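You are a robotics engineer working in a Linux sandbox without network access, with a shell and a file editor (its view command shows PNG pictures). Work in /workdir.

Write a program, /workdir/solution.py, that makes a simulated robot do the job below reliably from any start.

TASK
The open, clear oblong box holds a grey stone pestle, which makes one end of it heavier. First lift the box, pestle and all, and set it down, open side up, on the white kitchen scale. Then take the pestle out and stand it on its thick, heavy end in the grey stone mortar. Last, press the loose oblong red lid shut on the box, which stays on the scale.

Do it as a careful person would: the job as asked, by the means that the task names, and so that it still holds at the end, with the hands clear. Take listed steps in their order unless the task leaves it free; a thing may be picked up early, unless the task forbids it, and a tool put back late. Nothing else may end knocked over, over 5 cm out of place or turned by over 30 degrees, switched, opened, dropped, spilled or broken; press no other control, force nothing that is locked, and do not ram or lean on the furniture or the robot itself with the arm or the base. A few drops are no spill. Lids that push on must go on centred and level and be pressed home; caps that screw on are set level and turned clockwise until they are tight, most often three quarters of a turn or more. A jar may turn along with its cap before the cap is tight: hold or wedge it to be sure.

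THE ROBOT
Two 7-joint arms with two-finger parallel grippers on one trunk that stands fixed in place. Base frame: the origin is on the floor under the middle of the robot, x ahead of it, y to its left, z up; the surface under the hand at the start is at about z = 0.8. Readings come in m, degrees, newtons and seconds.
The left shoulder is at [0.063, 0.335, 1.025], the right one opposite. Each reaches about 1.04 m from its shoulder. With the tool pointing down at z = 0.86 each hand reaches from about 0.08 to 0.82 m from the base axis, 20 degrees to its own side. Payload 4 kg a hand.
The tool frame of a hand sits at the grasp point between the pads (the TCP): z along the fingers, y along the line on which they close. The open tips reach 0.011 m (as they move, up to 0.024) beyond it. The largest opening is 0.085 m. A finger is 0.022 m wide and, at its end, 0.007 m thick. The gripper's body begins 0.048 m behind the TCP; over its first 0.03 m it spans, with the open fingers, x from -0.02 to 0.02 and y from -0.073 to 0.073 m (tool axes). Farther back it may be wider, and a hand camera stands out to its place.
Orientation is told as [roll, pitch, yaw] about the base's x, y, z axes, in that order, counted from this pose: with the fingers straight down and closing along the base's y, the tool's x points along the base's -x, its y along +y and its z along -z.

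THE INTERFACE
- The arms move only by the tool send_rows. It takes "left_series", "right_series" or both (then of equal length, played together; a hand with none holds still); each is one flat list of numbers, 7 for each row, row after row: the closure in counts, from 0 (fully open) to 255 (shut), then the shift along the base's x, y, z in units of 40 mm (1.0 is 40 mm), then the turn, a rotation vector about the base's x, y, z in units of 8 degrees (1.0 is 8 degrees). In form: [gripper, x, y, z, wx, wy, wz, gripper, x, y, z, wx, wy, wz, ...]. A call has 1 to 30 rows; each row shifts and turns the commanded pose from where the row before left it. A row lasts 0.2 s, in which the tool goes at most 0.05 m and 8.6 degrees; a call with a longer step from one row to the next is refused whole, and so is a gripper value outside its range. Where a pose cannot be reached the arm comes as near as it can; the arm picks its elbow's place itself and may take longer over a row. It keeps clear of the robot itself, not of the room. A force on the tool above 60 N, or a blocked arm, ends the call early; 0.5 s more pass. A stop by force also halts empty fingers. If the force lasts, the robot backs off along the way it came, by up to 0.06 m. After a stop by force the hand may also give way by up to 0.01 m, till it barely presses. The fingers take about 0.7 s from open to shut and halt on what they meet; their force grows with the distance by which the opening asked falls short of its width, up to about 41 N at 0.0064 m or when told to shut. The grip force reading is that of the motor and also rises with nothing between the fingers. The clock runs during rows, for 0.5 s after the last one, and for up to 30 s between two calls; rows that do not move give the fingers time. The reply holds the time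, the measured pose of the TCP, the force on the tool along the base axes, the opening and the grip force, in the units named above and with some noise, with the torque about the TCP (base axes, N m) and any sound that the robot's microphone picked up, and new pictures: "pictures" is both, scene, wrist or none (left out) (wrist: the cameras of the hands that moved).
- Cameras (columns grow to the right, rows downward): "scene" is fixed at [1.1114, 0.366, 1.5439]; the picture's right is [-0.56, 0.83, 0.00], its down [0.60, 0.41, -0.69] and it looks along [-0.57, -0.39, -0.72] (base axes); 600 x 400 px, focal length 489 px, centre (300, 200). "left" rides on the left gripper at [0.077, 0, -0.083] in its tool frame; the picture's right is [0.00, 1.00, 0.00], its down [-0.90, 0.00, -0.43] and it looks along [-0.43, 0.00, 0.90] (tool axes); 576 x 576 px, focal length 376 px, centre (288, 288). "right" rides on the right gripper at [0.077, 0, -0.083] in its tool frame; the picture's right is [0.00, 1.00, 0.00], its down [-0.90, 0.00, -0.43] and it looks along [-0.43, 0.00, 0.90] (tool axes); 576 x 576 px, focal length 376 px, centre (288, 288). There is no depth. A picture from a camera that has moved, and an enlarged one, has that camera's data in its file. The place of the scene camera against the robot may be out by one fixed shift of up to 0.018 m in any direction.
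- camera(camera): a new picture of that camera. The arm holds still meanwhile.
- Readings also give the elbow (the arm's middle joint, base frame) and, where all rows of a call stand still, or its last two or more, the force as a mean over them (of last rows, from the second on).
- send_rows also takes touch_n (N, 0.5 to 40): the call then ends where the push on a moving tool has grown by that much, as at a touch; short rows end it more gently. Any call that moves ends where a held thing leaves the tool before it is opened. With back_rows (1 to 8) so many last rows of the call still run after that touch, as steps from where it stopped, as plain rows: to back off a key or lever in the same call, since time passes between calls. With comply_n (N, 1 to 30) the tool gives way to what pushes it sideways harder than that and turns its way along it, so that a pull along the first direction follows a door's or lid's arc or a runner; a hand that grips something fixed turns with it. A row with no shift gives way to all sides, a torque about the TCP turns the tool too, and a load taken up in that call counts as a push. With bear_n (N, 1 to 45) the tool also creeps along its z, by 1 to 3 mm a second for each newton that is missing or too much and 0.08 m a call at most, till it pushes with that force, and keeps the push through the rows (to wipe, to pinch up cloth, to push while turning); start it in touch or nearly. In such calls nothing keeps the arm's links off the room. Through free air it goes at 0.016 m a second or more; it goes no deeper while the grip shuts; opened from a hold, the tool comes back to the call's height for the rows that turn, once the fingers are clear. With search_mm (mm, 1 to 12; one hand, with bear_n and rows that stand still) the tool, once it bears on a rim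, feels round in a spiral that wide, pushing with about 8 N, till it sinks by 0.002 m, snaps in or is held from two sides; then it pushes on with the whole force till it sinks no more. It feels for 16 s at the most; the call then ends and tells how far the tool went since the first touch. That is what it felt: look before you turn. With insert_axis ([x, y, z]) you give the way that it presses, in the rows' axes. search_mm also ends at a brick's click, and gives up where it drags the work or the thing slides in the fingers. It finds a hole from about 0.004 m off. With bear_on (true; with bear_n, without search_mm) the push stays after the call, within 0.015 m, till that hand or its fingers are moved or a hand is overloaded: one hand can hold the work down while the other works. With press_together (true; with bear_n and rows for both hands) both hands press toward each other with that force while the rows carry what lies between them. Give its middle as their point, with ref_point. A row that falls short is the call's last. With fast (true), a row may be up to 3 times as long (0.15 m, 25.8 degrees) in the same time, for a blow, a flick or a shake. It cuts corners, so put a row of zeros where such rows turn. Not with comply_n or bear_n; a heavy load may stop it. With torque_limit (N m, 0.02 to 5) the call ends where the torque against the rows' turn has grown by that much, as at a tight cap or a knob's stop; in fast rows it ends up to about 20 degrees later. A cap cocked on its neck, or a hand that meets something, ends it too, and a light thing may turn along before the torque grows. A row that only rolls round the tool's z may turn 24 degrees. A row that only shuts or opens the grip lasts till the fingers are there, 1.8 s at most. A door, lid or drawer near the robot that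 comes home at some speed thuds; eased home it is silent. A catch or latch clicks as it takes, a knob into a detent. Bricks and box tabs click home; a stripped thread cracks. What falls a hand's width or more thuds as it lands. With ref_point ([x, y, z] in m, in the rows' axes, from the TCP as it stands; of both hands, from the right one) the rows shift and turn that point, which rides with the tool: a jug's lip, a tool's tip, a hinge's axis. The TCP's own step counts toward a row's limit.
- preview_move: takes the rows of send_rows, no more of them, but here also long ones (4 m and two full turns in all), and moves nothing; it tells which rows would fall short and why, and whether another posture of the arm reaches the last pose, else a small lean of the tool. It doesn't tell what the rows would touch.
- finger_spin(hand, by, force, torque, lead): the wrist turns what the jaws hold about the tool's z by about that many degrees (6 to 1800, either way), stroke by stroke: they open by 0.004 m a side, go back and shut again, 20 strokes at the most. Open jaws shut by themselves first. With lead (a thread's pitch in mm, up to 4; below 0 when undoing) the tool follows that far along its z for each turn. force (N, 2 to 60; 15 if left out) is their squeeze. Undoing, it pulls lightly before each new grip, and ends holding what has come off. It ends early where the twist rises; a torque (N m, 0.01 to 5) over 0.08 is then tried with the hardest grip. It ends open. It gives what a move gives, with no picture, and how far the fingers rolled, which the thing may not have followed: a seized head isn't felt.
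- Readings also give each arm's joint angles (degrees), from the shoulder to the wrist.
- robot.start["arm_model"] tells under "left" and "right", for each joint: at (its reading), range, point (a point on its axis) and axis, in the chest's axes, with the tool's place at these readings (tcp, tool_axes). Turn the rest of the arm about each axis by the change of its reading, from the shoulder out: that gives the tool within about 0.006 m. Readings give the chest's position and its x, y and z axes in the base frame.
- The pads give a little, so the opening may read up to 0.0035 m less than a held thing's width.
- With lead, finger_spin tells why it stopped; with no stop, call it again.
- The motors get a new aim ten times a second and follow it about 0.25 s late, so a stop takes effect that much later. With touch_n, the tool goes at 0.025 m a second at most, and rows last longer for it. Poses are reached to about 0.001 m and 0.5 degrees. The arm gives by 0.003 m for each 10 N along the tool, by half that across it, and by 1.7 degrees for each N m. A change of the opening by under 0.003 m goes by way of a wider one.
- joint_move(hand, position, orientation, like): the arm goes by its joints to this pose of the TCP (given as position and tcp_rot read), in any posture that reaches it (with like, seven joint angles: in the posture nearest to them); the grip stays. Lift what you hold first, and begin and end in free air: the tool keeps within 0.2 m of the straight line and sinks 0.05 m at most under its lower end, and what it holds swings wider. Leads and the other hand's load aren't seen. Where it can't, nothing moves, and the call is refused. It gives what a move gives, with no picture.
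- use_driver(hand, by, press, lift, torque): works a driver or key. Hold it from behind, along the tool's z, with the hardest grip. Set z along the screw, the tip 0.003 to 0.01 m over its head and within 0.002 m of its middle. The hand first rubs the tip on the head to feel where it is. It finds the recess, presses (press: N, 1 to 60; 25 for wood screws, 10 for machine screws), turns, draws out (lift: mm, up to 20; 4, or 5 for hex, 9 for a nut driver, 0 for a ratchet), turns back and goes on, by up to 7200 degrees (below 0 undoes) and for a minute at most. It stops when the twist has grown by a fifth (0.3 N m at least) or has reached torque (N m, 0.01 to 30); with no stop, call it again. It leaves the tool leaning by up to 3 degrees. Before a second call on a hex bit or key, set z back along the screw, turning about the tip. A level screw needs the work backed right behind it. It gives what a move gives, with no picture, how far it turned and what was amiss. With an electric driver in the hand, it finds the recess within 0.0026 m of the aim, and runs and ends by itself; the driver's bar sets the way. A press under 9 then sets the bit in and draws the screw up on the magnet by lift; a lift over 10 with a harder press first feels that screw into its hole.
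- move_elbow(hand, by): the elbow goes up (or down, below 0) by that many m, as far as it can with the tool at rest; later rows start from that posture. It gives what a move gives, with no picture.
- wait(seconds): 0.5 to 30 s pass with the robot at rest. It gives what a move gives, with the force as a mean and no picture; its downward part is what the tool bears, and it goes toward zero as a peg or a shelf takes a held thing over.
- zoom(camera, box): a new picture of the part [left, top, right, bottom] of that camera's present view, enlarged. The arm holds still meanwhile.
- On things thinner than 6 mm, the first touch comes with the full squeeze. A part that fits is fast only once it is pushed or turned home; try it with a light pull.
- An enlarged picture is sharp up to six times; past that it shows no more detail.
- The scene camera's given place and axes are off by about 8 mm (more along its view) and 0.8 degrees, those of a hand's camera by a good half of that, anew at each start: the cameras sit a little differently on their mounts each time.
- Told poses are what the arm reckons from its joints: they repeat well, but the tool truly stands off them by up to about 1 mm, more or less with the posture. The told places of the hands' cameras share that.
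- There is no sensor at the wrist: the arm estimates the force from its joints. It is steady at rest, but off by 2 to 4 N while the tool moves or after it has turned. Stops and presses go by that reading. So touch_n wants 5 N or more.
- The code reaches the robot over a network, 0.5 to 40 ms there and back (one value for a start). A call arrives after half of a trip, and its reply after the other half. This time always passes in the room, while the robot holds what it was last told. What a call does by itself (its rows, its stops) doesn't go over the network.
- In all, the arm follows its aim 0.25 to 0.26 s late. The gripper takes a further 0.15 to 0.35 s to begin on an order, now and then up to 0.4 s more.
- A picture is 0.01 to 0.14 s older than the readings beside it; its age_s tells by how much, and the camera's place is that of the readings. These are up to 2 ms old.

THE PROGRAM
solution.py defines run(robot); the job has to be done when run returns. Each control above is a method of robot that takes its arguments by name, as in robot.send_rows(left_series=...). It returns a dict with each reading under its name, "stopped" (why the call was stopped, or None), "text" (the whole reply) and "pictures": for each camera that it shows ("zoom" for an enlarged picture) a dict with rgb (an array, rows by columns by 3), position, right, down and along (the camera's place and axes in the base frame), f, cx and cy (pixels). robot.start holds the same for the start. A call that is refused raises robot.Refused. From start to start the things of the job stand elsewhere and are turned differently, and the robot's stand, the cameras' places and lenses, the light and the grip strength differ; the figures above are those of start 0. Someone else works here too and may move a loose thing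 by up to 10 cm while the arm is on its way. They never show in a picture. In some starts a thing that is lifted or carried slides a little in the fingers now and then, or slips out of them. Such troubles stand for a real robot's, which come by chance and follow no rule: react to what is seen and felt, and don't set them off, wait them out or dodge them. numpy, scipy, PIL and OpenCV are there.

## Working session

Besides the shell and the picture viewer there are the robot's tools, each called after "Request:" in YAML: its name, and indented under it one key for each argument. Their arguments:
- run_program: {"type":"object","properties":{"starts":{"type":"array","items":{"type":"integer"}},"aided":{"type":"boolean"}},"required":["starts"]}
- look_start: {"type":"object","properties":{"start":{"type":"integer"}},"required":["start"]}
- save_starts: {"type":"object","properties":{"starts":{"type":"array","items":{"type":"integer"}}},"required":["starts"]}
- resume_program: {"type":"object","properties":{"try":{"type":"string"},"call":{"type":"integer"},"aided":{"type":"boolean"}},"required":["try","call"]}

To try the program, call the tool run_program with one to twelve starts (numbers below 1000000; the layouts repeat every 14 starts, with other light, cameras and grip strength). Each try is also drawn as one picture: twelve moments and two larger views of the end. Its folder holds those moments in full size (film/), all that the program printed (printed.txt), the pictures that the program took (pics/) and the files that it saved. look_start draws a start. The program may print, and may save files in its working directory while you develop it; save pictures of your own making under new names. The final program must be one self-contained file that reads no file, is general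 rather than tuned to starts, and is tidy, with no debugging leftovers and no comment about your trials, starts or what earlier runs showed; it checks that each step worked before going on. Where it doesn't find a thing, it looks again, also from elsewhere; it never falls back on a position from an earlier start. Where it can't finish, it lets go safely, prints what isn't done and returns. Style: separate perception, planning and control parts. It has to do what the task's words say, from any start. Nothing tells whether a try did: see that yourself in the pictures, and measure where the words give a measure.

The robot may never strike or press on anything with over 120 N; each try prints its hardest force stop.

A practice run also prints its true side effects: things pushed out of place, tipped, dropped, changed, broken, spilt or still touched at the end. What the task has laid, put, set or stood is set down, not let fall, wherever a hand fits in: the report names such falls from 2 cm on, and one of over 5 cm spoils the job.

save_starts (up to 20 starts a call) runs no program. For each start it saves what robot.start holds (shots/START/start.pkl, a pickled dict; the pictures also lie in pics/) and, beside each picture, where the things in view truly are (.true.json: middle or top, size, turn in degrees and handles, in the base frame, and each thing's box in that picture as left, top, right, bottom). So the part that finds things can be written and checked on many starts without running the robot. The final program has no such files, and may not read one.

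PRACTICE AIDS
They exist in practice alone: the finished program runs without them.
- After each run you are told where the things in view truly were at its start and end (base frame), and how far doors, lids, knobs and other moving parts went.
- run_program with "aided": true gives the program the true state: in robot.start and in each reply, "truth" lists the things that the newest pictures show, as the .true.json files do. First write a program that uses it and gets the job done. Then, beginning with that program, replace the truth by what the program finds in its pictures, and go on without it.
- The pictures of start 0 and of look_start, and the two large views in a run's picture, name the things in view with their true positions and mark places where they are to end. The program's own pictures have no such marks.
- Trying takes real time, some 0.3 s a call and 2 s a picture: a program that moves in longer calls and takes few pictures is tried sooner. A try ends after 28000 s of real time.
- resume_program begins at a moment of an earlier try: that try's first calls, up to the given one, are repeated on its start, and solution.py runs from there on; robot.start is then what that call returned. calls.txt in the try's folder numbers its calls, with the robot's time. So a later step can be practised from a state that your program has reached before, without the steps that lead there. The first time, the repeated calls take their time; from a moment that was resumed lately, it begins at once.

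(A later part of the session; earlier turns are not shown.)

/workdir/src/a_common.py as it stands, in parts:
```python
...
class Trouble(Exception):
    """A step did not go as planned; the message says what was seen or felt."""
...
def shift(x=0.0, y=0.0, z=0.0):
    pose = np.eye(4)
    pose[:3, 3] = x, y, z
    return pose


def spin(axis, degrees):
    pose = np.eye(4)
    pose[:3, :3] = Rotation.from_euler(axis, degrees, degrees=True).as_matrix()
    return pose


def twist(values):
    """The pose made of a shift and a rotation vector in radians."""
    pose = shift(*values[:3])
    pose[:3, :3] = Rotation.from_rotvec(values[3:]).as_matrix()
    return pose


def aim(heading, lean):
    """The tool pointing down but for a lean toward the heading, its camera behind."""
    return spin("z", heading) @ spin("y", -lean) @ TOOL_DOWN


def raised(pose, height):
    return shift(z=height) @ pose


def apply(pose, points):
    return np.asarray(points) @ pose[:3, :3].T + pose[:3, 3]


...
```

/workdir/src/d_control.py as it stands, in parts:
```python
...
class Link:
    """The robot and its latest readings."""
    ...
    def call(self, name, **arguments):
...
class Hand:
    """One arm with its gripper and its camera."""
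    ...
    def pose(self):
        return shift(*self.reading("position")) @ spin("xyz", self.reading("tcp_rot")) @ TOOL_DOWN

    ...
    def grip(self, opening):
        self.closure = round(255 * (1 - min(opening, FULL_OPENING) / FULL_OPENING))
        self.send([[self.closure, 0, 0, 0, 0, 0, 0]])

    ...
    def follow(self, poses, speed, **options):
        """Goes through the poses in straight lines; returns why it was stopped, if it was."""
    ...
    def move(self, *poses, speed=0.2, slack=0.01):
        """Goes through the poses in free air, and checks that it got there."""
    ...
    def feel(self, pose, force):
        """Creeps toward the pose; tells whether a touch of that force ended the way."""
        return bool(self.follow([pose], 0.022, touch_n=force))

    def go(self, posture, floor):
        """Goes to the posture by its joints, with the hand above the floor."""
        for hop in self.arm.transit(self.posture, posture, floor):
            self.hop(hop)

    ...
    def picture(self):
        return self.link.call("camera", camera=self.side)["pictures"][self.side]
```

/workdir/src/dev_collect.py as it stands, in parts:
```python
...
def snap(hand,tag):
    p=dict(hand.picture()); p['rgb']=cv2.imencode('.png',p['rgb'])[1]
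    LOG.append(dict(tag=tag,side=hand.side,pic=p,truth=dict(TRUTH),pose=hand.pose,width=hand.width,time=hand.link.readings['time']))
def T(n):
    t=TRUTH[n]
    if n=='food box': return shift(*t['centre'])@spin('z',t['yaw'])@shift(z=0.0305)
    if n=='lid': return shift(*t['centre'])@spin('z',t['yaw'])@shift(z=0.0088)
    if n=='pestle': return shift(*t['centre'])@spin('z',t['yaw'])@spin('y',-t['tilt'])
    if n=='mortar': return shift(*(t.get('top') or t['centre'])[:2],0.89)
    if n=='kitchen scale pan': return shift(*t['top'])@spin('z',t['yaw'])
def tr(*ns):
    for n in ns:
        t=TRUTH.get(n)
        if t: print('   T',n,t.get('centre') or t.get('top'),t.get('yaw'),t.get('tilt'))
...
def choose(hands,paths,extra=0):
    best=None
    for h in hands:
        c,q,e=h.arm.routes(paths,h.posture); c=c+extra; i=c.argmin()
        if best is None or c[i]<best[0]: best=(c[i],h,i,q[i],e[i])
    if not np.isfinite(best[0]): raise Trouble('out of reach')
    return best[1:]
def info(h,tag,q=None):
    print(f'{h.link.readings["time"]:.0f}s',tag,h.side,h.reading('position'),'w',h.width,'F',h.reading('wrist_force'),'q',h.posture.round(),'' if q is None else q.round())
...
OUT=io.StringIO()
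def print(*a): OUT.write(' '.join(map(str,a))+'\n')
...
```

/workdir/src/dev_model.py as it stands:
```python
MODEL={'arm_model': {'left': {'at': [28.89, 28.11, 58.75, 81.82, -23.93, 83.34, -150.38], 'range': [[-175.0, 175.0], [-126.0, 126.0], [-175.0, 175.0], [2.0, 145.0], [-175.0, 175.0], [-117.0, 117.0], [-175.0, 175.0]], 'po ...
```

View /workdir/tmp/m.png

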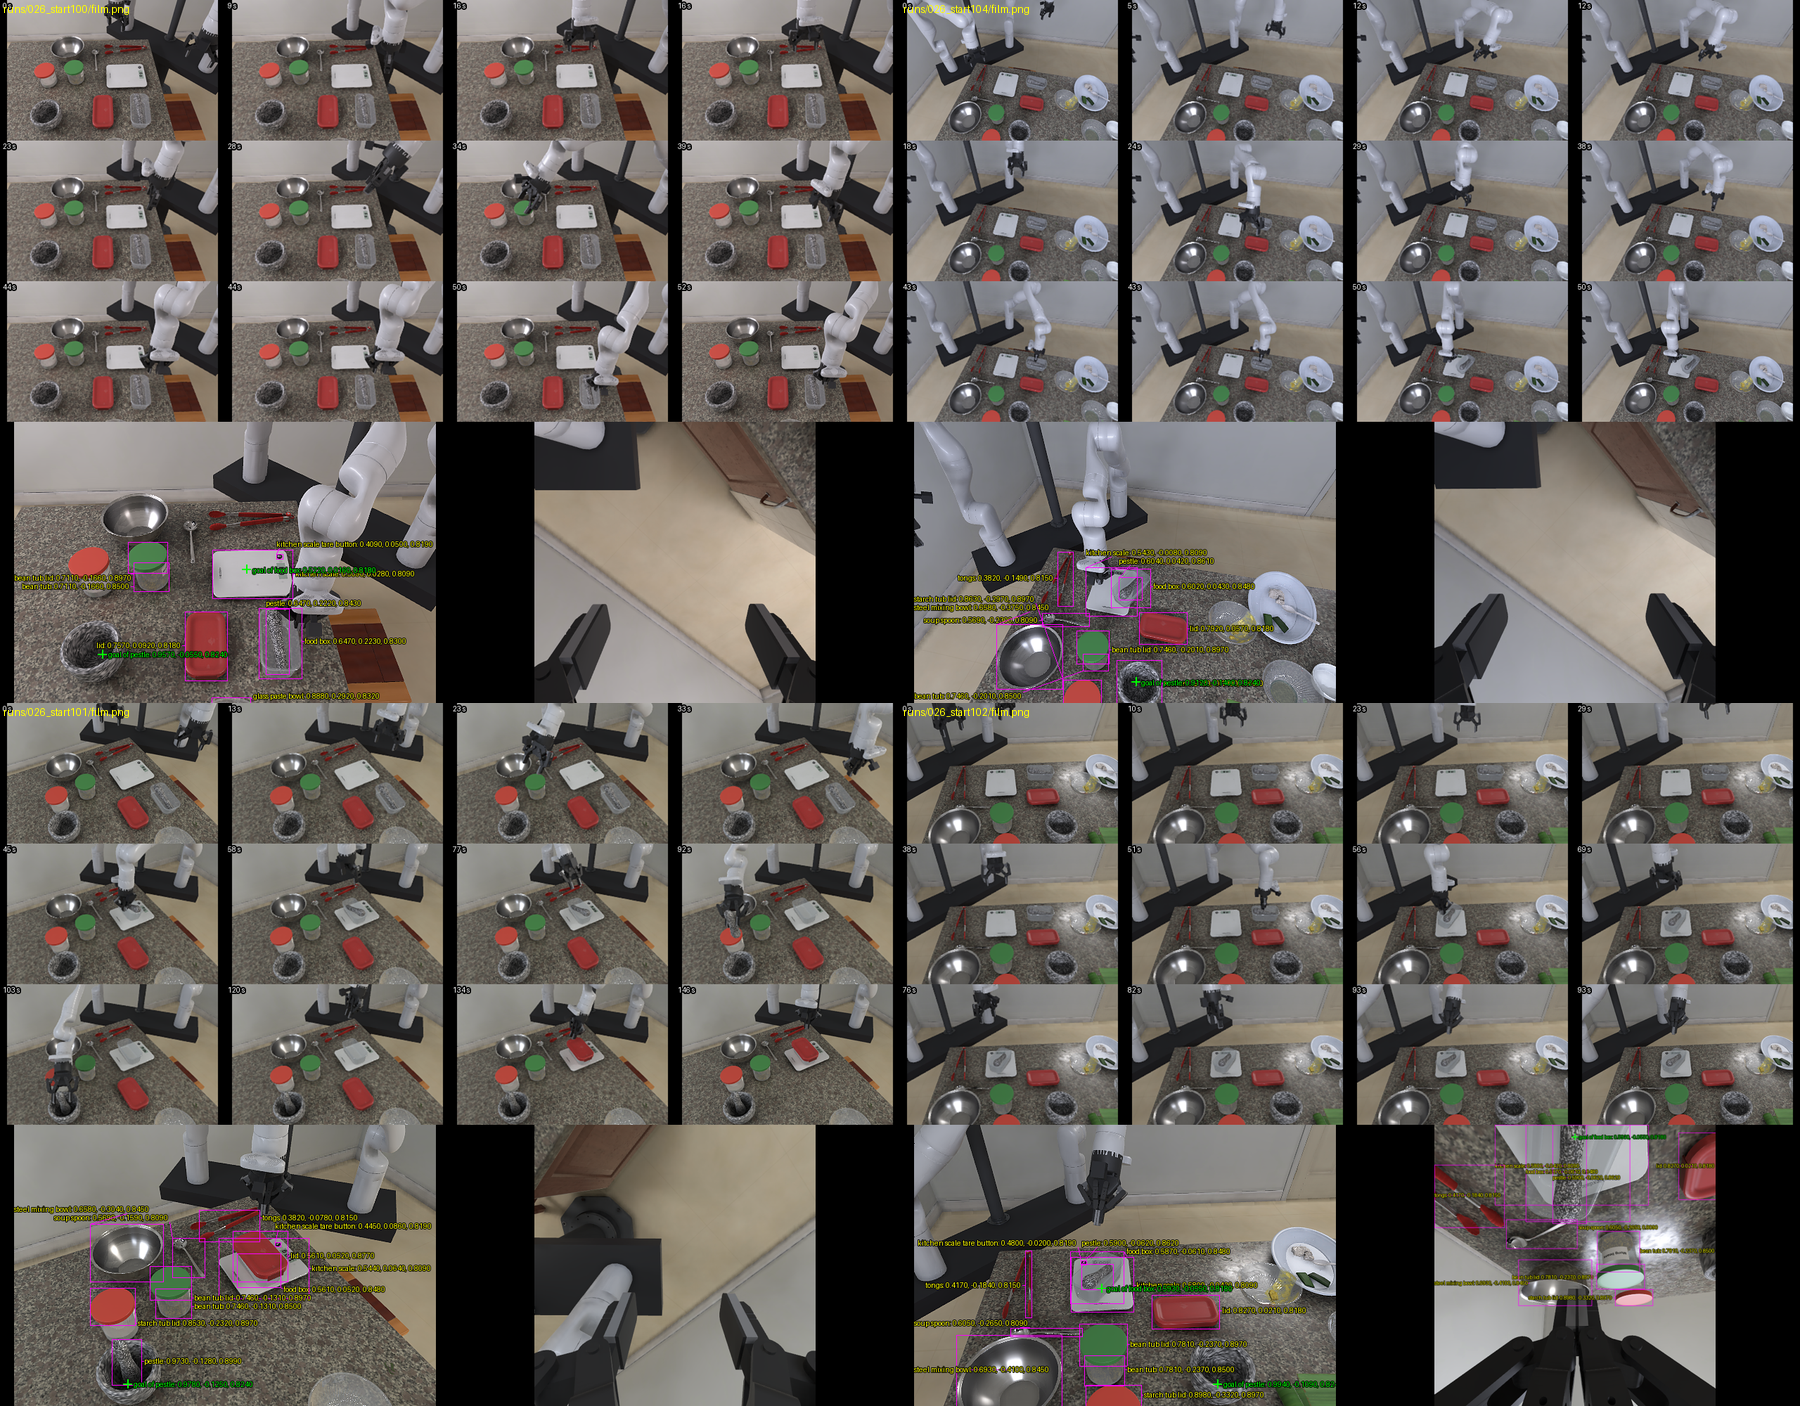

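```bash
cd /workdir
cat > tmp/x.py <<'E'
def run(robot):
    for k,v in MODEL.items(): robot.start.setdefault(k,v)
    link=Link(robot); h=Hand(link,'left'); h.closure=255
    snap(h,'x'); tr('lid','food box')
    lid=T('lid')
    paths=[[raised(lid@spin('z',e)@shift(0.079,0,-0.004)@aim(90+f,0)@shift(z=-0.0236),z) for z in (0.05,0)] for e in (0,180) for f in (0,180)]
    _,i,q,e=choose([h],paths); h.go(q,0.93); h.grip(0.024); h.move(raised(paths[i][1],0.01)); h.feel(raised(paths[i][1],-0.002),8); h.grip(0); info(h,'pinch')
    for z in (0.002,0.005,0.01,0.02):
        print(h.follow([raised(paths[i][1],z)],0.02)); link.call('wait',seconds=0.6); snap(h,'x'); info(h,'up %s'%z); tr('lid','food box')
    import builtins; builtins.print(OUT.getvalue())
E
cat src/a_common.py src/c_planning.py src/d_control.py src/dev_collect.py src/dev_model.py tmp/x.py > solution.py; tail -2 runs/026_start99/calls.txt runs/026_start111/calls.txt 2>/dev/null || (tail -n2 runs/026_start99/calls.txt; tail -n2 runs/026_start111/calls.txt)
```

```text
99 142.8 s send_rows
100 142.9 s camera
98 125.2 s send_rows
99 125.3 s camera
```

Request:
resume_program:
  try: "026_start99"
  call: 99
  aided: true

```text
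start 99: the program ran to its end; ended at 159 s after 18 calls; force stops 0; side effects: food box/cap is still touched; picture: runs/027_start99/film.png
truly, at the start (base frame, m): food box middle [0.682, 0.19, 0.83], turned -139.0 degrees; kitchen scale pan top [0.557, -0.02, 0.818], turned -135.0 degrees; pestle middle [0.682, 0.188, 0.843], turned -130.0 degrees; tongs middle [0.382, -0.149, 0.815], turned -43.0 degrees; kitchen scale tare button middle [0.445, 0.015, 0.819], slid to -0.0 (shut 0.0, open 0.002); kitchen scale middle [0.544, -0.007, 0.809], turned -135.0 degrees; soup spoon middle [0.569, -0.23, 0.809], turned -131.0 degrees
truly, at the end (base frame, m): food box middle [0.557, -0.016, 0.868], turned -104.0 degrees; pestle middle [0.888, -0.119, 0.899], turned -31.0 degrees; lid middle [0.557, -0.017, 0.898], turned -104.0 degrees; kitchen scale middle [0.544, -0.007, 0.809], turned -135.0 degrees; kitchen scale tare button middle [0.445, 0.015, 0.819], slid to -0.0 (shut 0.0, open 0.002); tongs middle [0.382, -0.149, 0.815], turned -43.0 degrees; bean tub lid middle [0.746, -0.201, 0.897], turned -135.0 degrees; bean tub middle [0.746, -0.201, 0.85], turned -135.0 degrees; mortar middle [0.891, -0.119, 0.845], turned -55.0 degrees; glass paste bowl middle [0.923, 0.257, 0.832], turned -135.0 degrees; bean paste lump middle [0.955, 0.24, 0.812]; bean paste lump middle [0.943, 0.276, 0.811]
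truly, parts that move: kitchen scale tare button slides from 0 (shut) to 2 (open) mm: -0 at the start, -0 to -0 on the way, -0 at the end; top island drawer unit drawer slides from 0 (shut) to 475 (open) mm: 0 at the start, 0 to 0 on the way, 0 at the end; second island drawer unit drawer slides from 0 (shut) to 475 (open) mm: 0 at the start, 0 to 0 on the way, 0 at the end
   T lid [0.556, -0.017, 0.879] -104.0 0
   T food box [0.556, -0.016, 0.848] -104.0 0
150s pinch left [0.5753 0.0589 0.9073] w 0.012 F [ 0.1 -1.   3.8] q [ 28.  43.   1.  68.  -1.  68. -13.] 
None
152s up 0.002 left [0.575  0.0601 0.9088] w 0.012 F [ 0.5 -1.2 -1.3] q [ 28.  43.   1.  68.  -1.  69. -13.] 
   T lid [0.556, -0.017, 0.88] -104.0 0
   T food box [0.556, -0.016, 0.85] -104.0 0
None
154s up 0.005 left [0.5754 0.0595 0.9118] w 0.012 F [ 0.5 -0.3 -1.8] q [ 28.  43.   1.  68.  -1.  69. -13.] 
   T lid [0.556, -0.018, 0.883] -104.0 0
   T food box [0.556, -0.017, 0.853] -104.0 0
None
156s up 0.01 left [0.5751 0.0594 0.9167] w 0.012 F [ 0.4  0.2 -2.1] q [ 28.  43.   1.  67.  -1.  70. -13.] 
   T lid [0.556, -0.017, 0.888] -104.0 0
   T food box [0.556, -0.017, 0.857] -104.0 0
None
159s up 0.02 left [0.5755 0.0599 0.9274] w 0.012 F [ 0.1 -0.4 -2.2] q [ 28.  42.   1.  66.  -1.  72. -13.] 
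   T lid [0.557, -0.017, 0.898] -104.0 0
   T food box [0.557, -0.016, 0.868] -104.0 0
```

```bash
cd /workdir
cat > src/b1_views.py <<'E'


# ======================================================================================
# Perception
# ======================================================================================

class View:
    """A picture with the pose of its camera, corrected for how the camera sits on its mount."""

    def __init__(self, picture, mount=np.eye(4), fingers=True):
        self.rgb = np.asarray(picture["rgb"], np.float32)
        self.told = shift(*picture["position"])
        axes = np.transpose([picture["right"], picture["down"], picture["along"]])
        self.told[:3, :3] = Rotation.from_matrix(axes).as_matrix()
        self.pose = self.told @ mount
        self.lens = np.array([[picture["f"], 0, picture["cx"] - 0.5],
                              [0, picture["f"], picture["cy"] - 0.5], [0, 0, 1]])
        rows, columns = np.indices(self.rgb.shape[:2])
        across, down = (columns - picture["cx"]) / picture["f"], (rows - picture["cy"]) / picture["f"]
        self.clear = (down < np.where(abs(across) < 0.48, 0.09, 0.28)) | (not fingers)

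    @property
    def grey(self):
        return self.rgb.mean(2)

    def project(self, points):
        image = apply(np.linalg.inv(self.pose), points) @ self.lens.T
        return image[..., :2] / np.maximum(image[..., 2:], 1e-3)

    def rays(self, pixels):
        return (np.insert(pixels, 2, 1, axis=-1) @ np.linalg.inv(self.lens).T) @ self.pose[:3, :3].T

    def at_height(self, pixels, height):
        """The points at that height which these pixels show."""
        rays = self.rays(np.asarray(pixels, float))
        depth = (height - self.pose[2, 3]) / np.minimum(rays[..., 2], -1e-3)
        return self.pose[:3, 3] + rays * depth[..., None]

    def homography(self, height):
        """Takes (x, y, 1) at that height to pixels."""
        inverse = np.linalg.inv(self.pose)[:3]
        return self.lens @ np.c_[inverse[:, :2], inverse[:, 2] * height + inverse[:, 3]]

    def sample(self, image, points):
        """The image's values where the points show; zero outside of it."""
        pixels = self.project(points).astype(np.float32)
        grid = pixels.reshape(-1, *pixels.shape[-2:])
        values = cv2.remap(image.astype(np.float32), grid, None, cv2.INTER_LINEAR)
        return values.reshape(pixels.shape[:-1] + image.shape[2:])


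def level_grid(centre, reach, cell):
    """Points of a level square around the centre; the first index runs along x."""
    steps = np.arange(-round(reach / cell), round(reach / cell) + 1) * cell
    x, y = np.meshgrid(steps, steps, indexing="ij")
    return centre + np.dstack([x, y, 0 * x])


def blurred(image, sigma):
    return cv2.GaussianBlur(image.astype(np.float32), (0, 0), sigma)


def detail(grey):
    return blurred(grey, 0.7) - blurred(grey, 4)


def summit(before, peak, after):
    """Where the parabola through three neighbouring values peaks, from the middle one."""
    return np.clip(0.5 * (after - before) / np.maximum(2 * peak - before - after, 1e-6), -1, 1)


def counter_matches(first, second, grid, search, half=13):
    """Pairs of pixels that show the same speckles of the counter in two views."""
    tops = [detail(view.sample(view.grey, grid)) for view in (first, second)]
    seen = np.minimum(*(view.sample(view.clear, grid) for view in (first, second)))
    seen = ndimage.minimum_filter(seen, 2 * half + 9) > 0.99
    edge = half + search
    pairs = []
    for i in range(edge, len(grid) - edge, 14):
        for j in range(edge, len(grid) - edge, 14):
            patch = tops[0][i - half:i + half + 1, j - half:j + half + 1]
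            if not seen[i, j] or np.median(abs(patch)) < 1.5:
                continue
            around = tops[1][i - edge:i + edge + 1, j - edge:j + edge + 1]
            score = cv2.matchTemplate(around, patch, cv2.TM_CCOEFF_NORMED)
            a, b = np.unravel_index(score.argmax(), score.shape)
            if score[a, b] > 0.65 and 0 < min(a, b) and max(a, b) < 2 * search:
                offset = [a - search + summit(*score[a - 1:a + 2, b]),
                          b - search + summit(*score[a, b - 1:b + 2]), 0]
                pairs.append([grid[i, j], grid[i, j] + offset * (grid[1, 1] - grid[0, 0])])
    pairs = np.reshape(pairs, (-1, 2, 3))
    return first.project(pairs[:, 0]), second.project(pairs[:, 1])


def calibrate(pictures, spot):
    """The hand camera's mount error and the counter's height, from views of one spot on it."""
    views = [View(picture) for picture in pictures]
    spread = np.array([0.005] * 3 + [0.01] * 3 + [0.02])

    def adopt(values):
        for view in views:
            view.pose = view.told @ twist(values[:6])
        return spot[2] + values[6]

    def misfit(values):
        height = adopt(values)
        gaps = [a.at_height(in_a, height) - b.at_height(in_b, height) for a, b, in_a, in_b in pairs]
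        return np.r_[np.vstack(gaps)[:, :2].ravel() / 0.0005, values / spread]

    values = np.zeros(7)
    for search in (32, 6):
        grid = level_grid(np.r_[spot[:2], adopt(values)], 0.28, 0.001)
        pairs = [(a, b, *counter_matches(a, b, grid, search))
                 for i, a in enumerate(views) for b in views[:i]]
        if sum(len(pair[2]) > 15 for pair in pairs) < len(views):
            raise Trouble("too little of the counter shows to check the hand camera")
        for loss in ("soft_l1", "cauchy"):
            values = least_squares(misfit, values, x_scale=spread, loss=loss).x
    if np.median(abs(misfit(values))) > 1.5:
        raise Trouble("the hand camera's views of the counter disagree")
    return twist(values[:6]), adopt(values)
E
cat > tmp/dl.py <<'E'
import pickle,glob,time,sys,os
import numpy as np
np.set_printoptions(linewidth=200,precision=4,suppress=True)
for f in ['src/a_common.py']+sorted(glob.glob('src/b[0-9]*.py'))+['src/c_planning.py']: exec(compile(open(f).read(),f,'exec'))
def load(run):
    L=pickle.load(open(run+'/log.pkl','rb'))
    for e in L: e['pic']['rgb']=cv2.imdecode(e['pic']['rgb'],1)
    return L
def TT(e,n):
    t=e['truth'][n]
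    if n=='food box': return shift(*t['centre'])@spin('z',t['yaw'])@shift(z=0.0305)
    if n=='lid': return shift(*t['centre'])@spin('z',t['yaw'])@shift(z=0.0088)
    if n=='pestle': return shift(*t['centre'])@spin('z',t['yaw'])@spin('y',-t['tilt'])
    if n=='mortar': return shift(*(t.get('top') or t['centre'])[:2],0.89)
    if n=='kitchen scale pan': return shift(*t['top'])@spin('z',t['yaw'])
RUNS=sorted(glob.glob('runs/025_*')+glob.glob('runs/026_*'))
def mounts(run,L=None,redo=False):
    f=run+'/mount.pkl'
    if os.path.exists(f) and not redo: return pickle.load(open(f,'rb'))
    L=L or load(run); M={}
    for side in ('left','right'):
        pics=[e['pic'] for e in L if e['side']==side and e['tag'].startswith('cal')][:4]
        if pics:
            v=View(pics[0]); spot=v.at_height([288,175],0.8); M[side]=calibrate(pics,spot)
    pickle.dump(M,open(f,'wb')); return M
def views(run):
    L=load(run); M=mounts(run,L); D={}
    for e in L:
        e['v']=View(e['pic'],M[e['side']][0]); e['z']=M[e['side']][1]; D[e['tag']]=e
    return D
def save(name,ims,cols,size=None):
    ims=[np.clip(np.dstack([i]*3) if i.ndim==2 else i,0,255).astype(np.uint8) for i in ims]
    if size: ims=[cv2.resize(i,(size,round(size*i.shape[0]/i.shape[1])),interpolation=cv2.INTER_AREA) for i in ims]
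    h=max(i.shape[0] for i in ims); w=max(i.shape[1] for i in ims); rows=-(-len(ims)//cols)
    o=np.zeros((rows*h,cols*w,3),np.uint8)
    for k,i in enumerate(ims): o[k//cols*h:k//cols*h+i.shape[0],k%cols*w:k%cols*w+i.shape[1]]=i
    cv2.imwrite(name,o[...,::-1])
E
cat > tmp/t2.py <<'E'
exec(open('tmp/dl.py').read())
for r in RUNS:
    t=time.time(); M=mounts(r,redo=True)
    for s,(m,z) in M.items(): print(r,s,(m[:3,3]*1000).round(1),Rotation.from_matrix(m[:3,:3]).as_rotvec(degrees=True).round(2),round(z,4),round(time.time()-t,1))
for r in ['runs/021_start0','runs/022_start0']:
    M=mounts(r,redo=True)
    for s,(m,z) in M.items(): print(r,s,(m[:3,3]*1000).round(1),Rotation.from_matrix(m[:3,:3]).as_rotvec(degrees=True).round(2),round(z,4))
D=views(RUNS[1]); print(list(D))
save('tmp/m.png',[e['v'].rgb for e in D.values()],8,240)
E
python3 tmp/t2.py
```

```text
Traceback (most recent call last):
  File "/workdir/tmp/t2.py", line 3, in <module>
    t=time.time(); M=mounts(r,redo=True)
                     ~~~~~~^^^^^^^^^^^^^
  File "<string>", line 24, in mounts
  File "src/b1_views.py", line 116, in calibrate
    raise Trouble("too little of the counter shows to check the hand camera")
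Trouble: too little of the counter shows to check the hand camera
```

View /workdir/tmp/m.png

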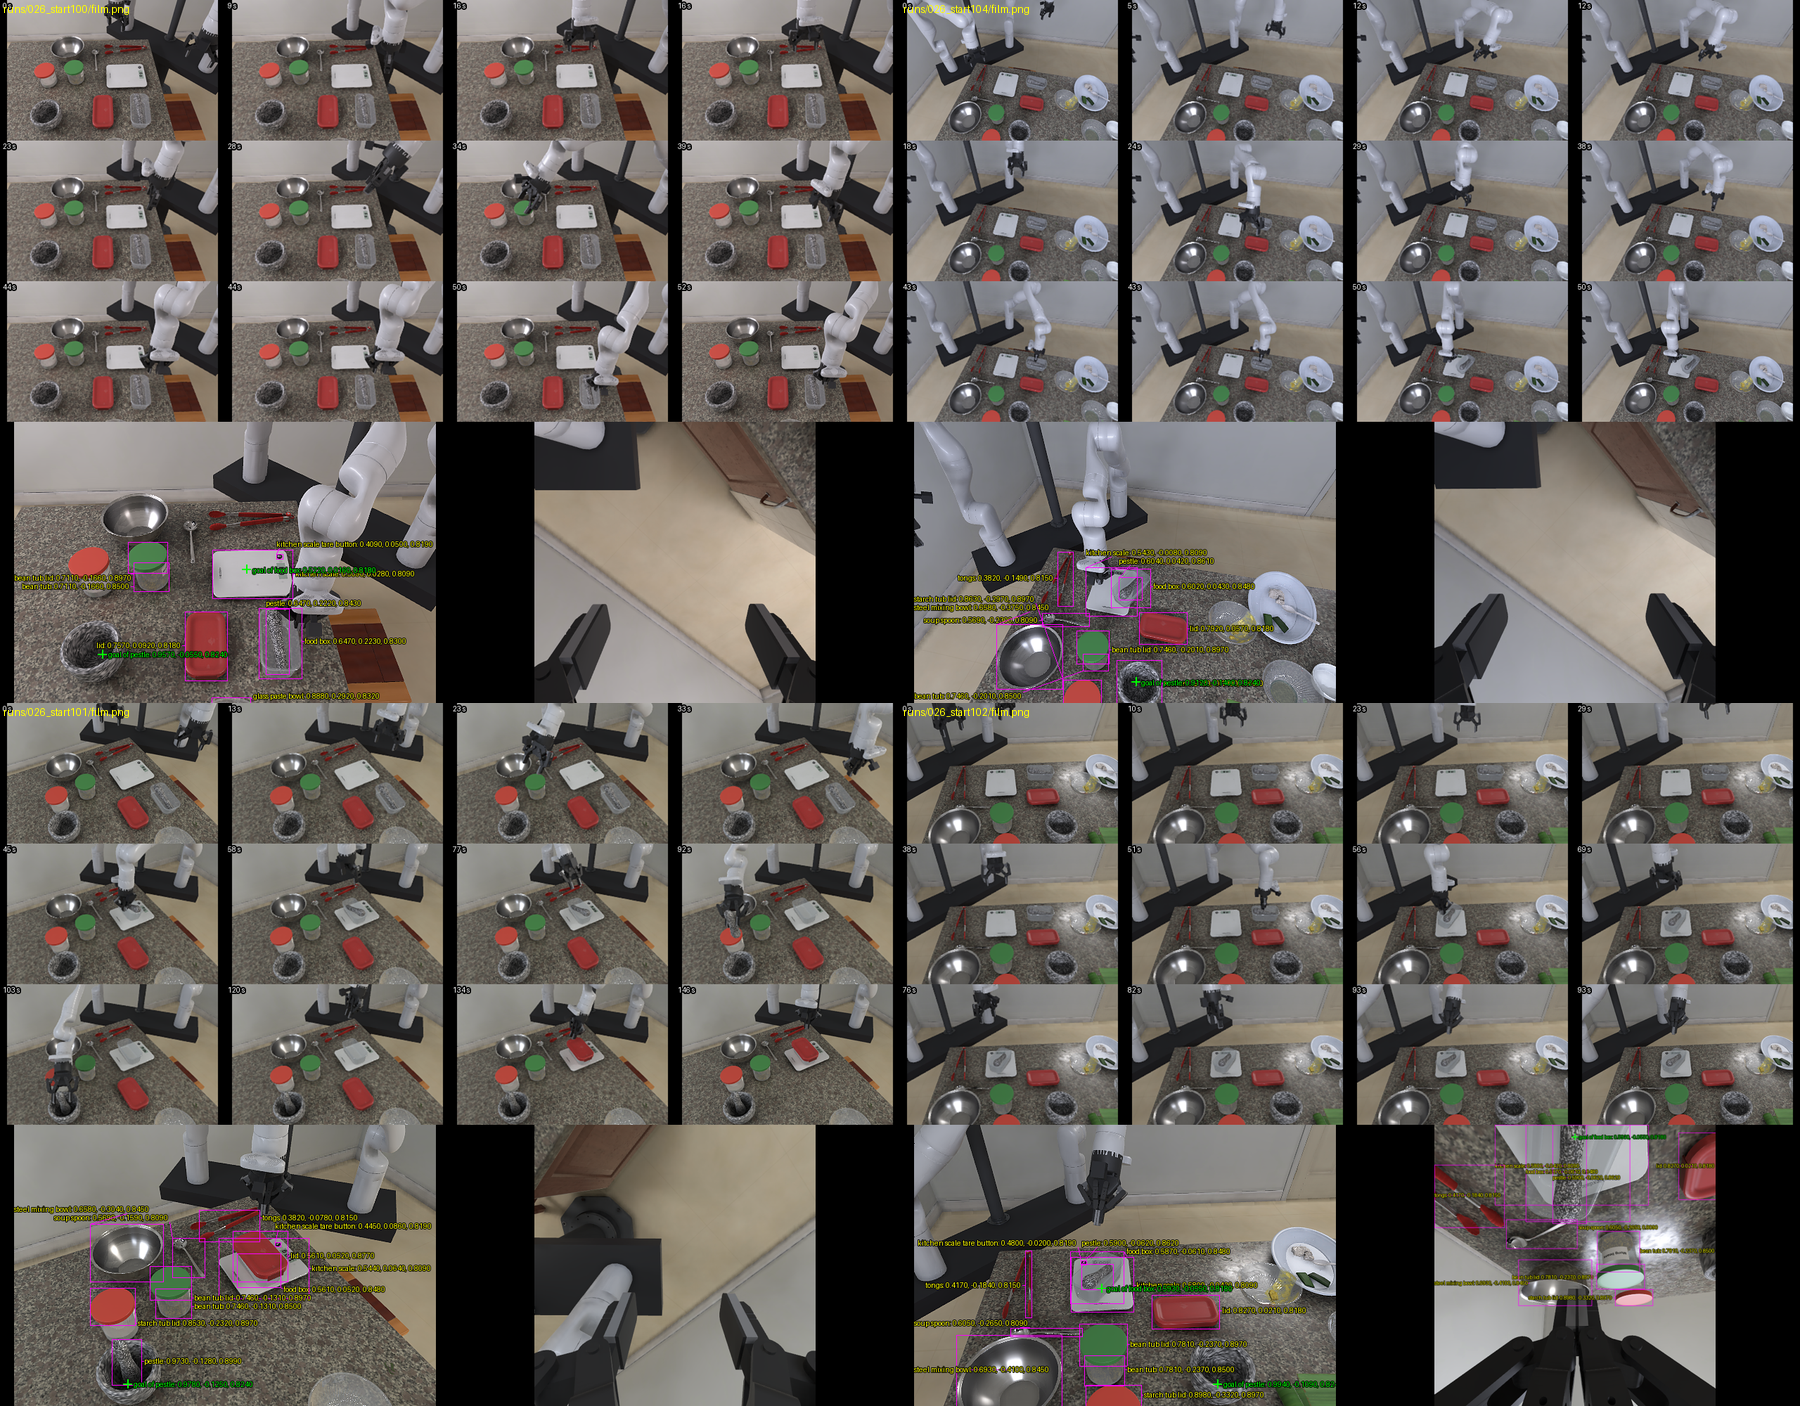

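```bash
cd /workdir && cat > tmp/t2.py <<'E'
exec(open('tmp/dl.py').read())
for r in RUNS+['runs/021_start0','runs/022_start0']:
    t=time.time()
    try: M=mounts(r,redo=True)
    except Trouble as e: print(r,e); continue
    for s,(m,z) in M.items(): print(r,s,(m[:3,3]*1000).round(1),Rotation.from_matrix(m[:3,:3]).as_rotvec(degrees=True).round(2),round(z,4),round(time.time()-t,1))
L=load('runs/026_start101'); print([e['tag'] for e in L])
save('tmp/m.png',[e['pic']['rgb'] for e in L],9,210)
E
python3 tmp/t2.py
```

```text
runs/025_start0 too little of the counter shows to check the hand camera
runs/025_start7 too little of the counter shows to check the hand camera
runs/026_start100 too little of the counter shows to check the hand camera
runs/026_start101 too little of the counter shows to check the hand camera
runs/026_start102 too little of the counter shows to check the hand camera
runs/026_start103 too little of the counter shows to check the hand camera
runs/026_start104 too little of the counter shows to check the hand camera
runs/026_start106 too little of the counter shows to check the hand camera
runs/026_start109 too little of the counter shows to check the hand camera
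runs/026_start111 too little of the counter shows to check the hand camera
runs/026_start99 too little of the counter shows to check the hand camera
runs/021_start0 too little of the counter shows to check the hand camera
runs/022_start0 too little of the counter shows to check the hand camera
['cal0', 'cal1', 'cal2', 'cal3', 'survey_near', 'survey_near2', 'survey_far', 'survey_far2', 'mortar', 'mortar2', 'scale', 'pestle', 'pestle2', 'box_pre', 'box_last', 'box_lifted', 'box_over', 'box_set', 'cal0', 'cal1', 'cal2', 'cal3', 'pestle_on', 'pestle_on2', 'pestle_pre', 'pestle_grip', 'pestle_lifted', 'carry', 'carry2', 'pestle_down', 'stood', 'stood2', 'box_empty', 'lid_pre', 'lid_grip', 'lid_over', 'lid_down', 'lid_set', 'lid_check', 'lid_check2', 'end']
```

View /workdir/tmp/m.png

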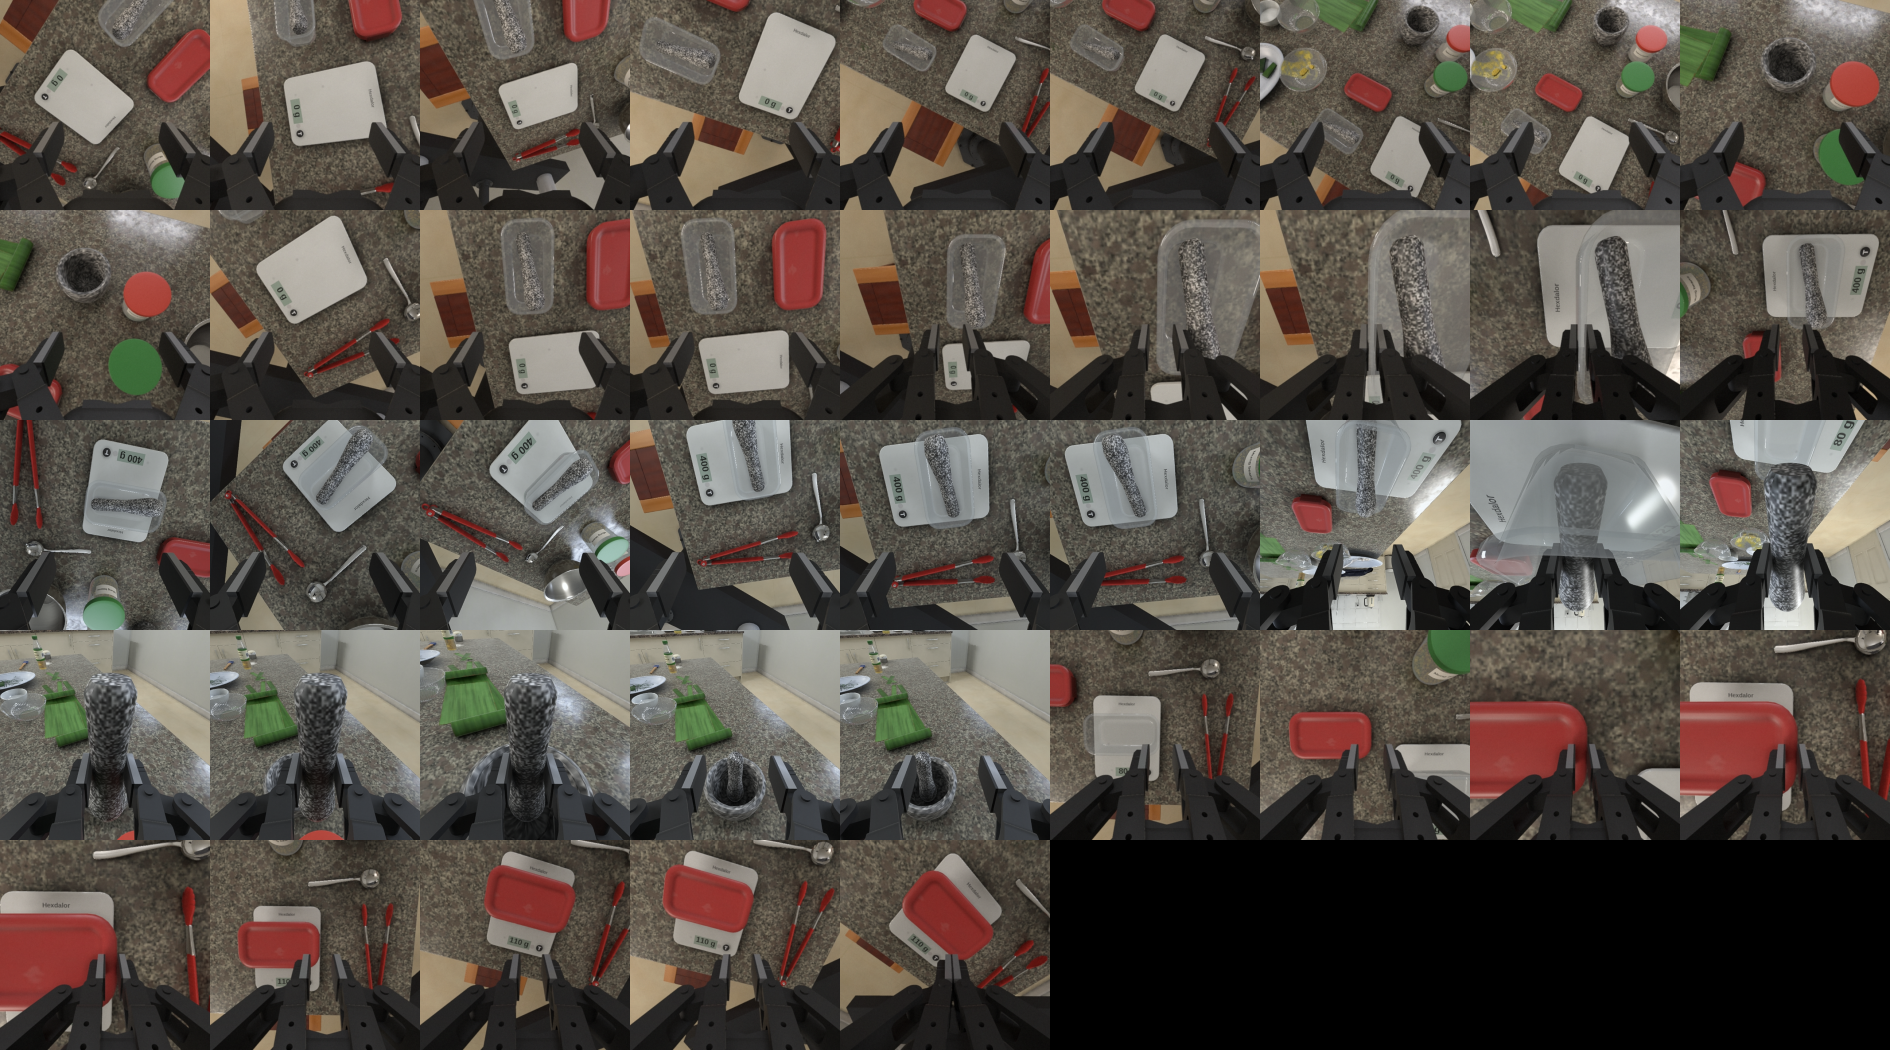

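```bash
cd /workdir && cat > tmp/t3.py <<'E'
exec(open('tmp/dl.py').read())
L=load('runs/026_start101')
vs=[View(e['pic']) for e in L[:4]]
spot=vs[0].at_height([288,175],0.8); print(spot)
g=level_grid(spot,0.28,0.001)
ims=[v.sample(v.rgb,g) for v in vs]+[128+4*detail(v.sample(v.grey,g))*v.sample(v.clear,g) for v in vs]
save('tmp/m.png',ims,4,450)
for i in range(4):
  for j in range(i): print(i,j,len(counter_matches(vs[i],vs[j],g,32)[0]))
E
python3 tmp/t3.py
```

```text
[0.6171 0.1612 0.8   ]
1 0 216
2 0 189
2 1 250
3 0 226
3 1 221
3 2 198
```

View /workdir/tmp/m.png

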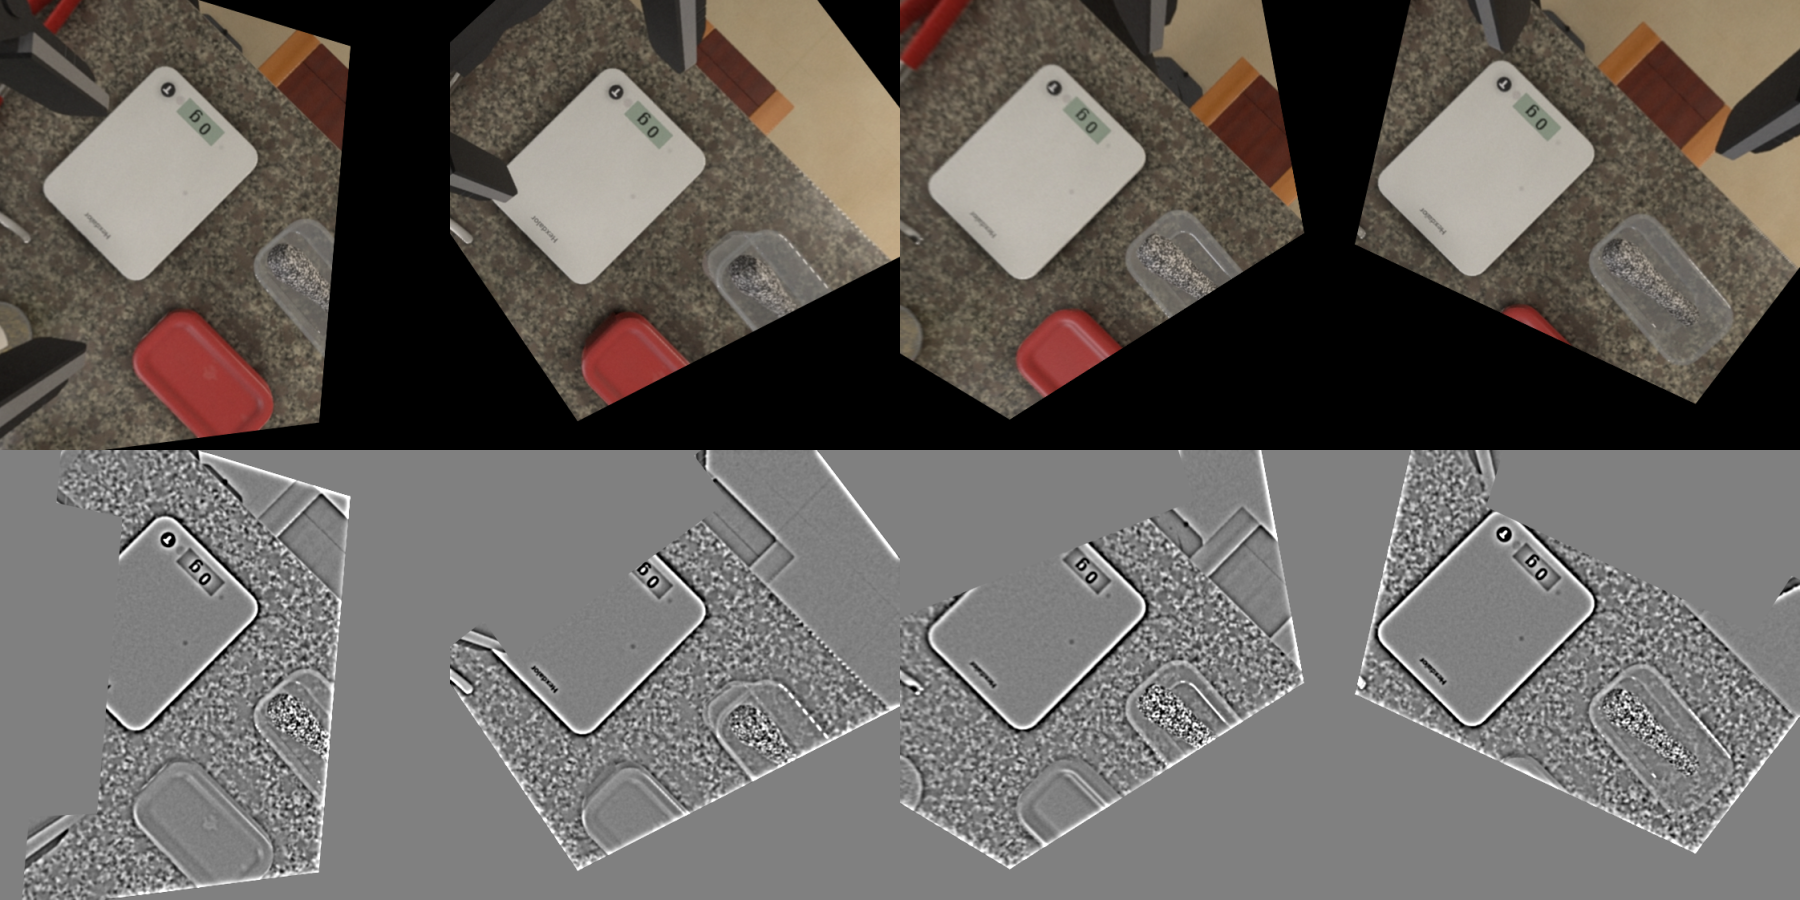

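```bash
cd /workdir && python3 - <<'E'
s=open('src/b1_views.py').read()
s=s.replace("""            if not seen[i, j] or np.median(abs(patch)) < 1.5:
                continue""","""            grain = np.median(abs(patch))
            if not seen[i, j] or grain < 1.5 or abs(patch).max() > 6 * grain:
                continue""")
s=s.replace("""        gaps = [a.at_height(in_a, height) - b.at_height(in_b, height) for a, b, in_a, in_b in pairs]
        return np.r_[np.vstack(gaps)[:, :2].ravel() / 0.0005, values / spread]""","""        gaps = [b.project(a.at_height(in_a, height)) - in_b for a, b, in_a, in_b in pairs]
        return np.r_[np.vstack(gaps).ravel() / 0.5, values / spread]""")
open('src/b1_views.py','w').write(s)
E
sed -i '/^L=load/,$d' tmp/t2.py; python3 tmp/t2.py
```

```text
runs/025_start0 left [-1.   5.4  4.9] [-0.12 -0.12  0.01] 0.8007 4.4
runs/025_start0 right [-0.6 -8.3 19.8] [-0.45 -0.45  0.31] 0.7986 4.4
runs/025_start7 left [ -3.2  12.  -12.3] [ 0.02  0.5  -0.23] 0.7997 2.6
runs/026_start100 left [ -3.5   4.  -21.4] [ 0.3   0.44 -0.68] 0.8 2.4
runs/026_start101 left [-5.1  1.6 10.5] [-0.37 -0.46  0.  ] 0.8002 4.7
runs/026_start101 right [ -1.  -42.4 147.9] [-0.23  0.29 -0.46] 0.7975 4.7
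runs/026_start102 left [-1.  -1.5 15.2] [ 0.53  0.1  -0.25] 0.8007 4.4
runs/026_start102 right [  0.8  10.  -38.6] [-0.2  -0.69  0.63] 0.7992 4.4
runs/026_start103 left [-5.1  3.8  4.6] [ 0.4   0.49 -0.09] 0.7998 2.4
runs/026_start104 left [ 2.1 -1.3  1.1] [-0.3  -0.81  0.39] 0.8005 2.5
runs/026_start106 left [   4.6  203.5 -694.4] [-0.17  0.36 -0.54] 0.7942 6.2
runs/026_start106 right [ -4.3  11.7 -43.8] [-0.01  0.17 -0.39] 0.7996 6.2
runs/026_start109 left [ 2.5 -0.  16.4] [-0.17 -0.73  1.  ] 0.8005 2.5
runs/026_start111 left [  1.1  27.1 -68.4] [ 0.29  1.27 -3.87] 0.7986 3.0
runs/026_start99 left [  0.8 -15.7  64.3] [-0.09  0.15  0.73] 0.8002 2.2
runs/021_start0 left [  -4.5  276.5 -859.1] [-0.14 -0.14  0.15] 0.8131 3.0
runs/022_start0 left [ -1.1  27.4 -67.3] [-0.19 -0.11  0.  ] 0.8001 1.9
```

```bash
cd /workdir && python3 - <<'E'
s=open('src/b1_views.py').read()
s=s.replace("return np.r_[np.vstack(gaps).ravel() / 0.5, values / spread]","return np.r_[np.arcsinh(np.vstack(gaps).ravel() / 0.5), values / spread]")
s=s.replace("""        for loss in ("soft_l1", "cauchy"):
            values = least_squares(misfit, values, x_scale=spread, loss=loss).x
""","""        values = least_squares(misfit, values, x_scale=spread).x
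""")
open('src/b1_views.py','w').write(s)
s=open('tmp/dl.py').read()
s=s.replace("""e['tag'].startswith('cal')][:4]""","""(e['tag'].startswith('cal') or e['tag'] in (('survey_near','pestle','scale') if side=='left' else ('pestle_on','pestle_on2','pestle_pre')))]""")
open('tmp/dl.py','w').write(s)
E
python3 tmp/t2.py
```

```text
runs/025_start0 left [-0.9  4.5  5.6] [-0.23 -0.07 -0.17] 0.8007 11.0
runs/025_start0 right [-1.4 -5.1  7.7] [-0.49 -0.33  0.18] 0.7987 11.0
runs/025_start7 left [-3.4  3.7 10.7] [-0.12  0.58 -0.19] 0.7997 6.8
runs/026_start100 left [-2.8 -1.6 -8.7] [0.02 0.14 0.11] 0.8 6.0
runs/026_start101 left [-5.1  5.1 -3.4] [-0.47 -0.46 -0.02] 0.8003 10.9
runs/026_start101 right [-3.7 -1.4  6.8] [-0.35  0.48 -0.26] 0.7981 10.9
runs/026_start102 left [1.1 1.9 1.4] [ 0.4  -0.29 -0.12] 0.8009 11.2
runs/026_start102 right [ 0.3 -1.5 -0.8] [-0.26 -0.66  0.73] 0.7992 11.2
runs/026_start103 left [-4.9  5.8 -2.9] [ 0.36  0.45 -0.14] 0.7998 5.8
runs/026_start104 left [ 1.  -0.2  0.1] [-0.19 -0.36 -0.57] 0.8003 6.1
runs/026_start106 left [ 4.3 -0.9 -4.5] [-0.5  -0.42  0.49] 0.8 12.8
runs/026_start106 right [-3.6 -1.8  2.2] [-0.03  0.03 -0.08] 0.7993 12.8
runs/026_start109 left [1.5 4.3 4.2] [-0.07 -0.24 -0.08] 0.8002 8.3
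runs/026_start111 left [4.1 6.5 2.7] [ 0.49 -0.56  0.47] 0.7997 8.4
runs/026_start99 left [1.2 5.8 2.2] [ 0.28  0.38 -0.18] 0.8004 7.0
runs/021_start0 left [-0.6  2.7  5.4] [-0.45 -0.07 -0.27] 0.8003 6.4
runs/022_start0 left [-0.8  4.6  6.1] [-0.15 -0.08 -0.21] 0.8005 7.0
```

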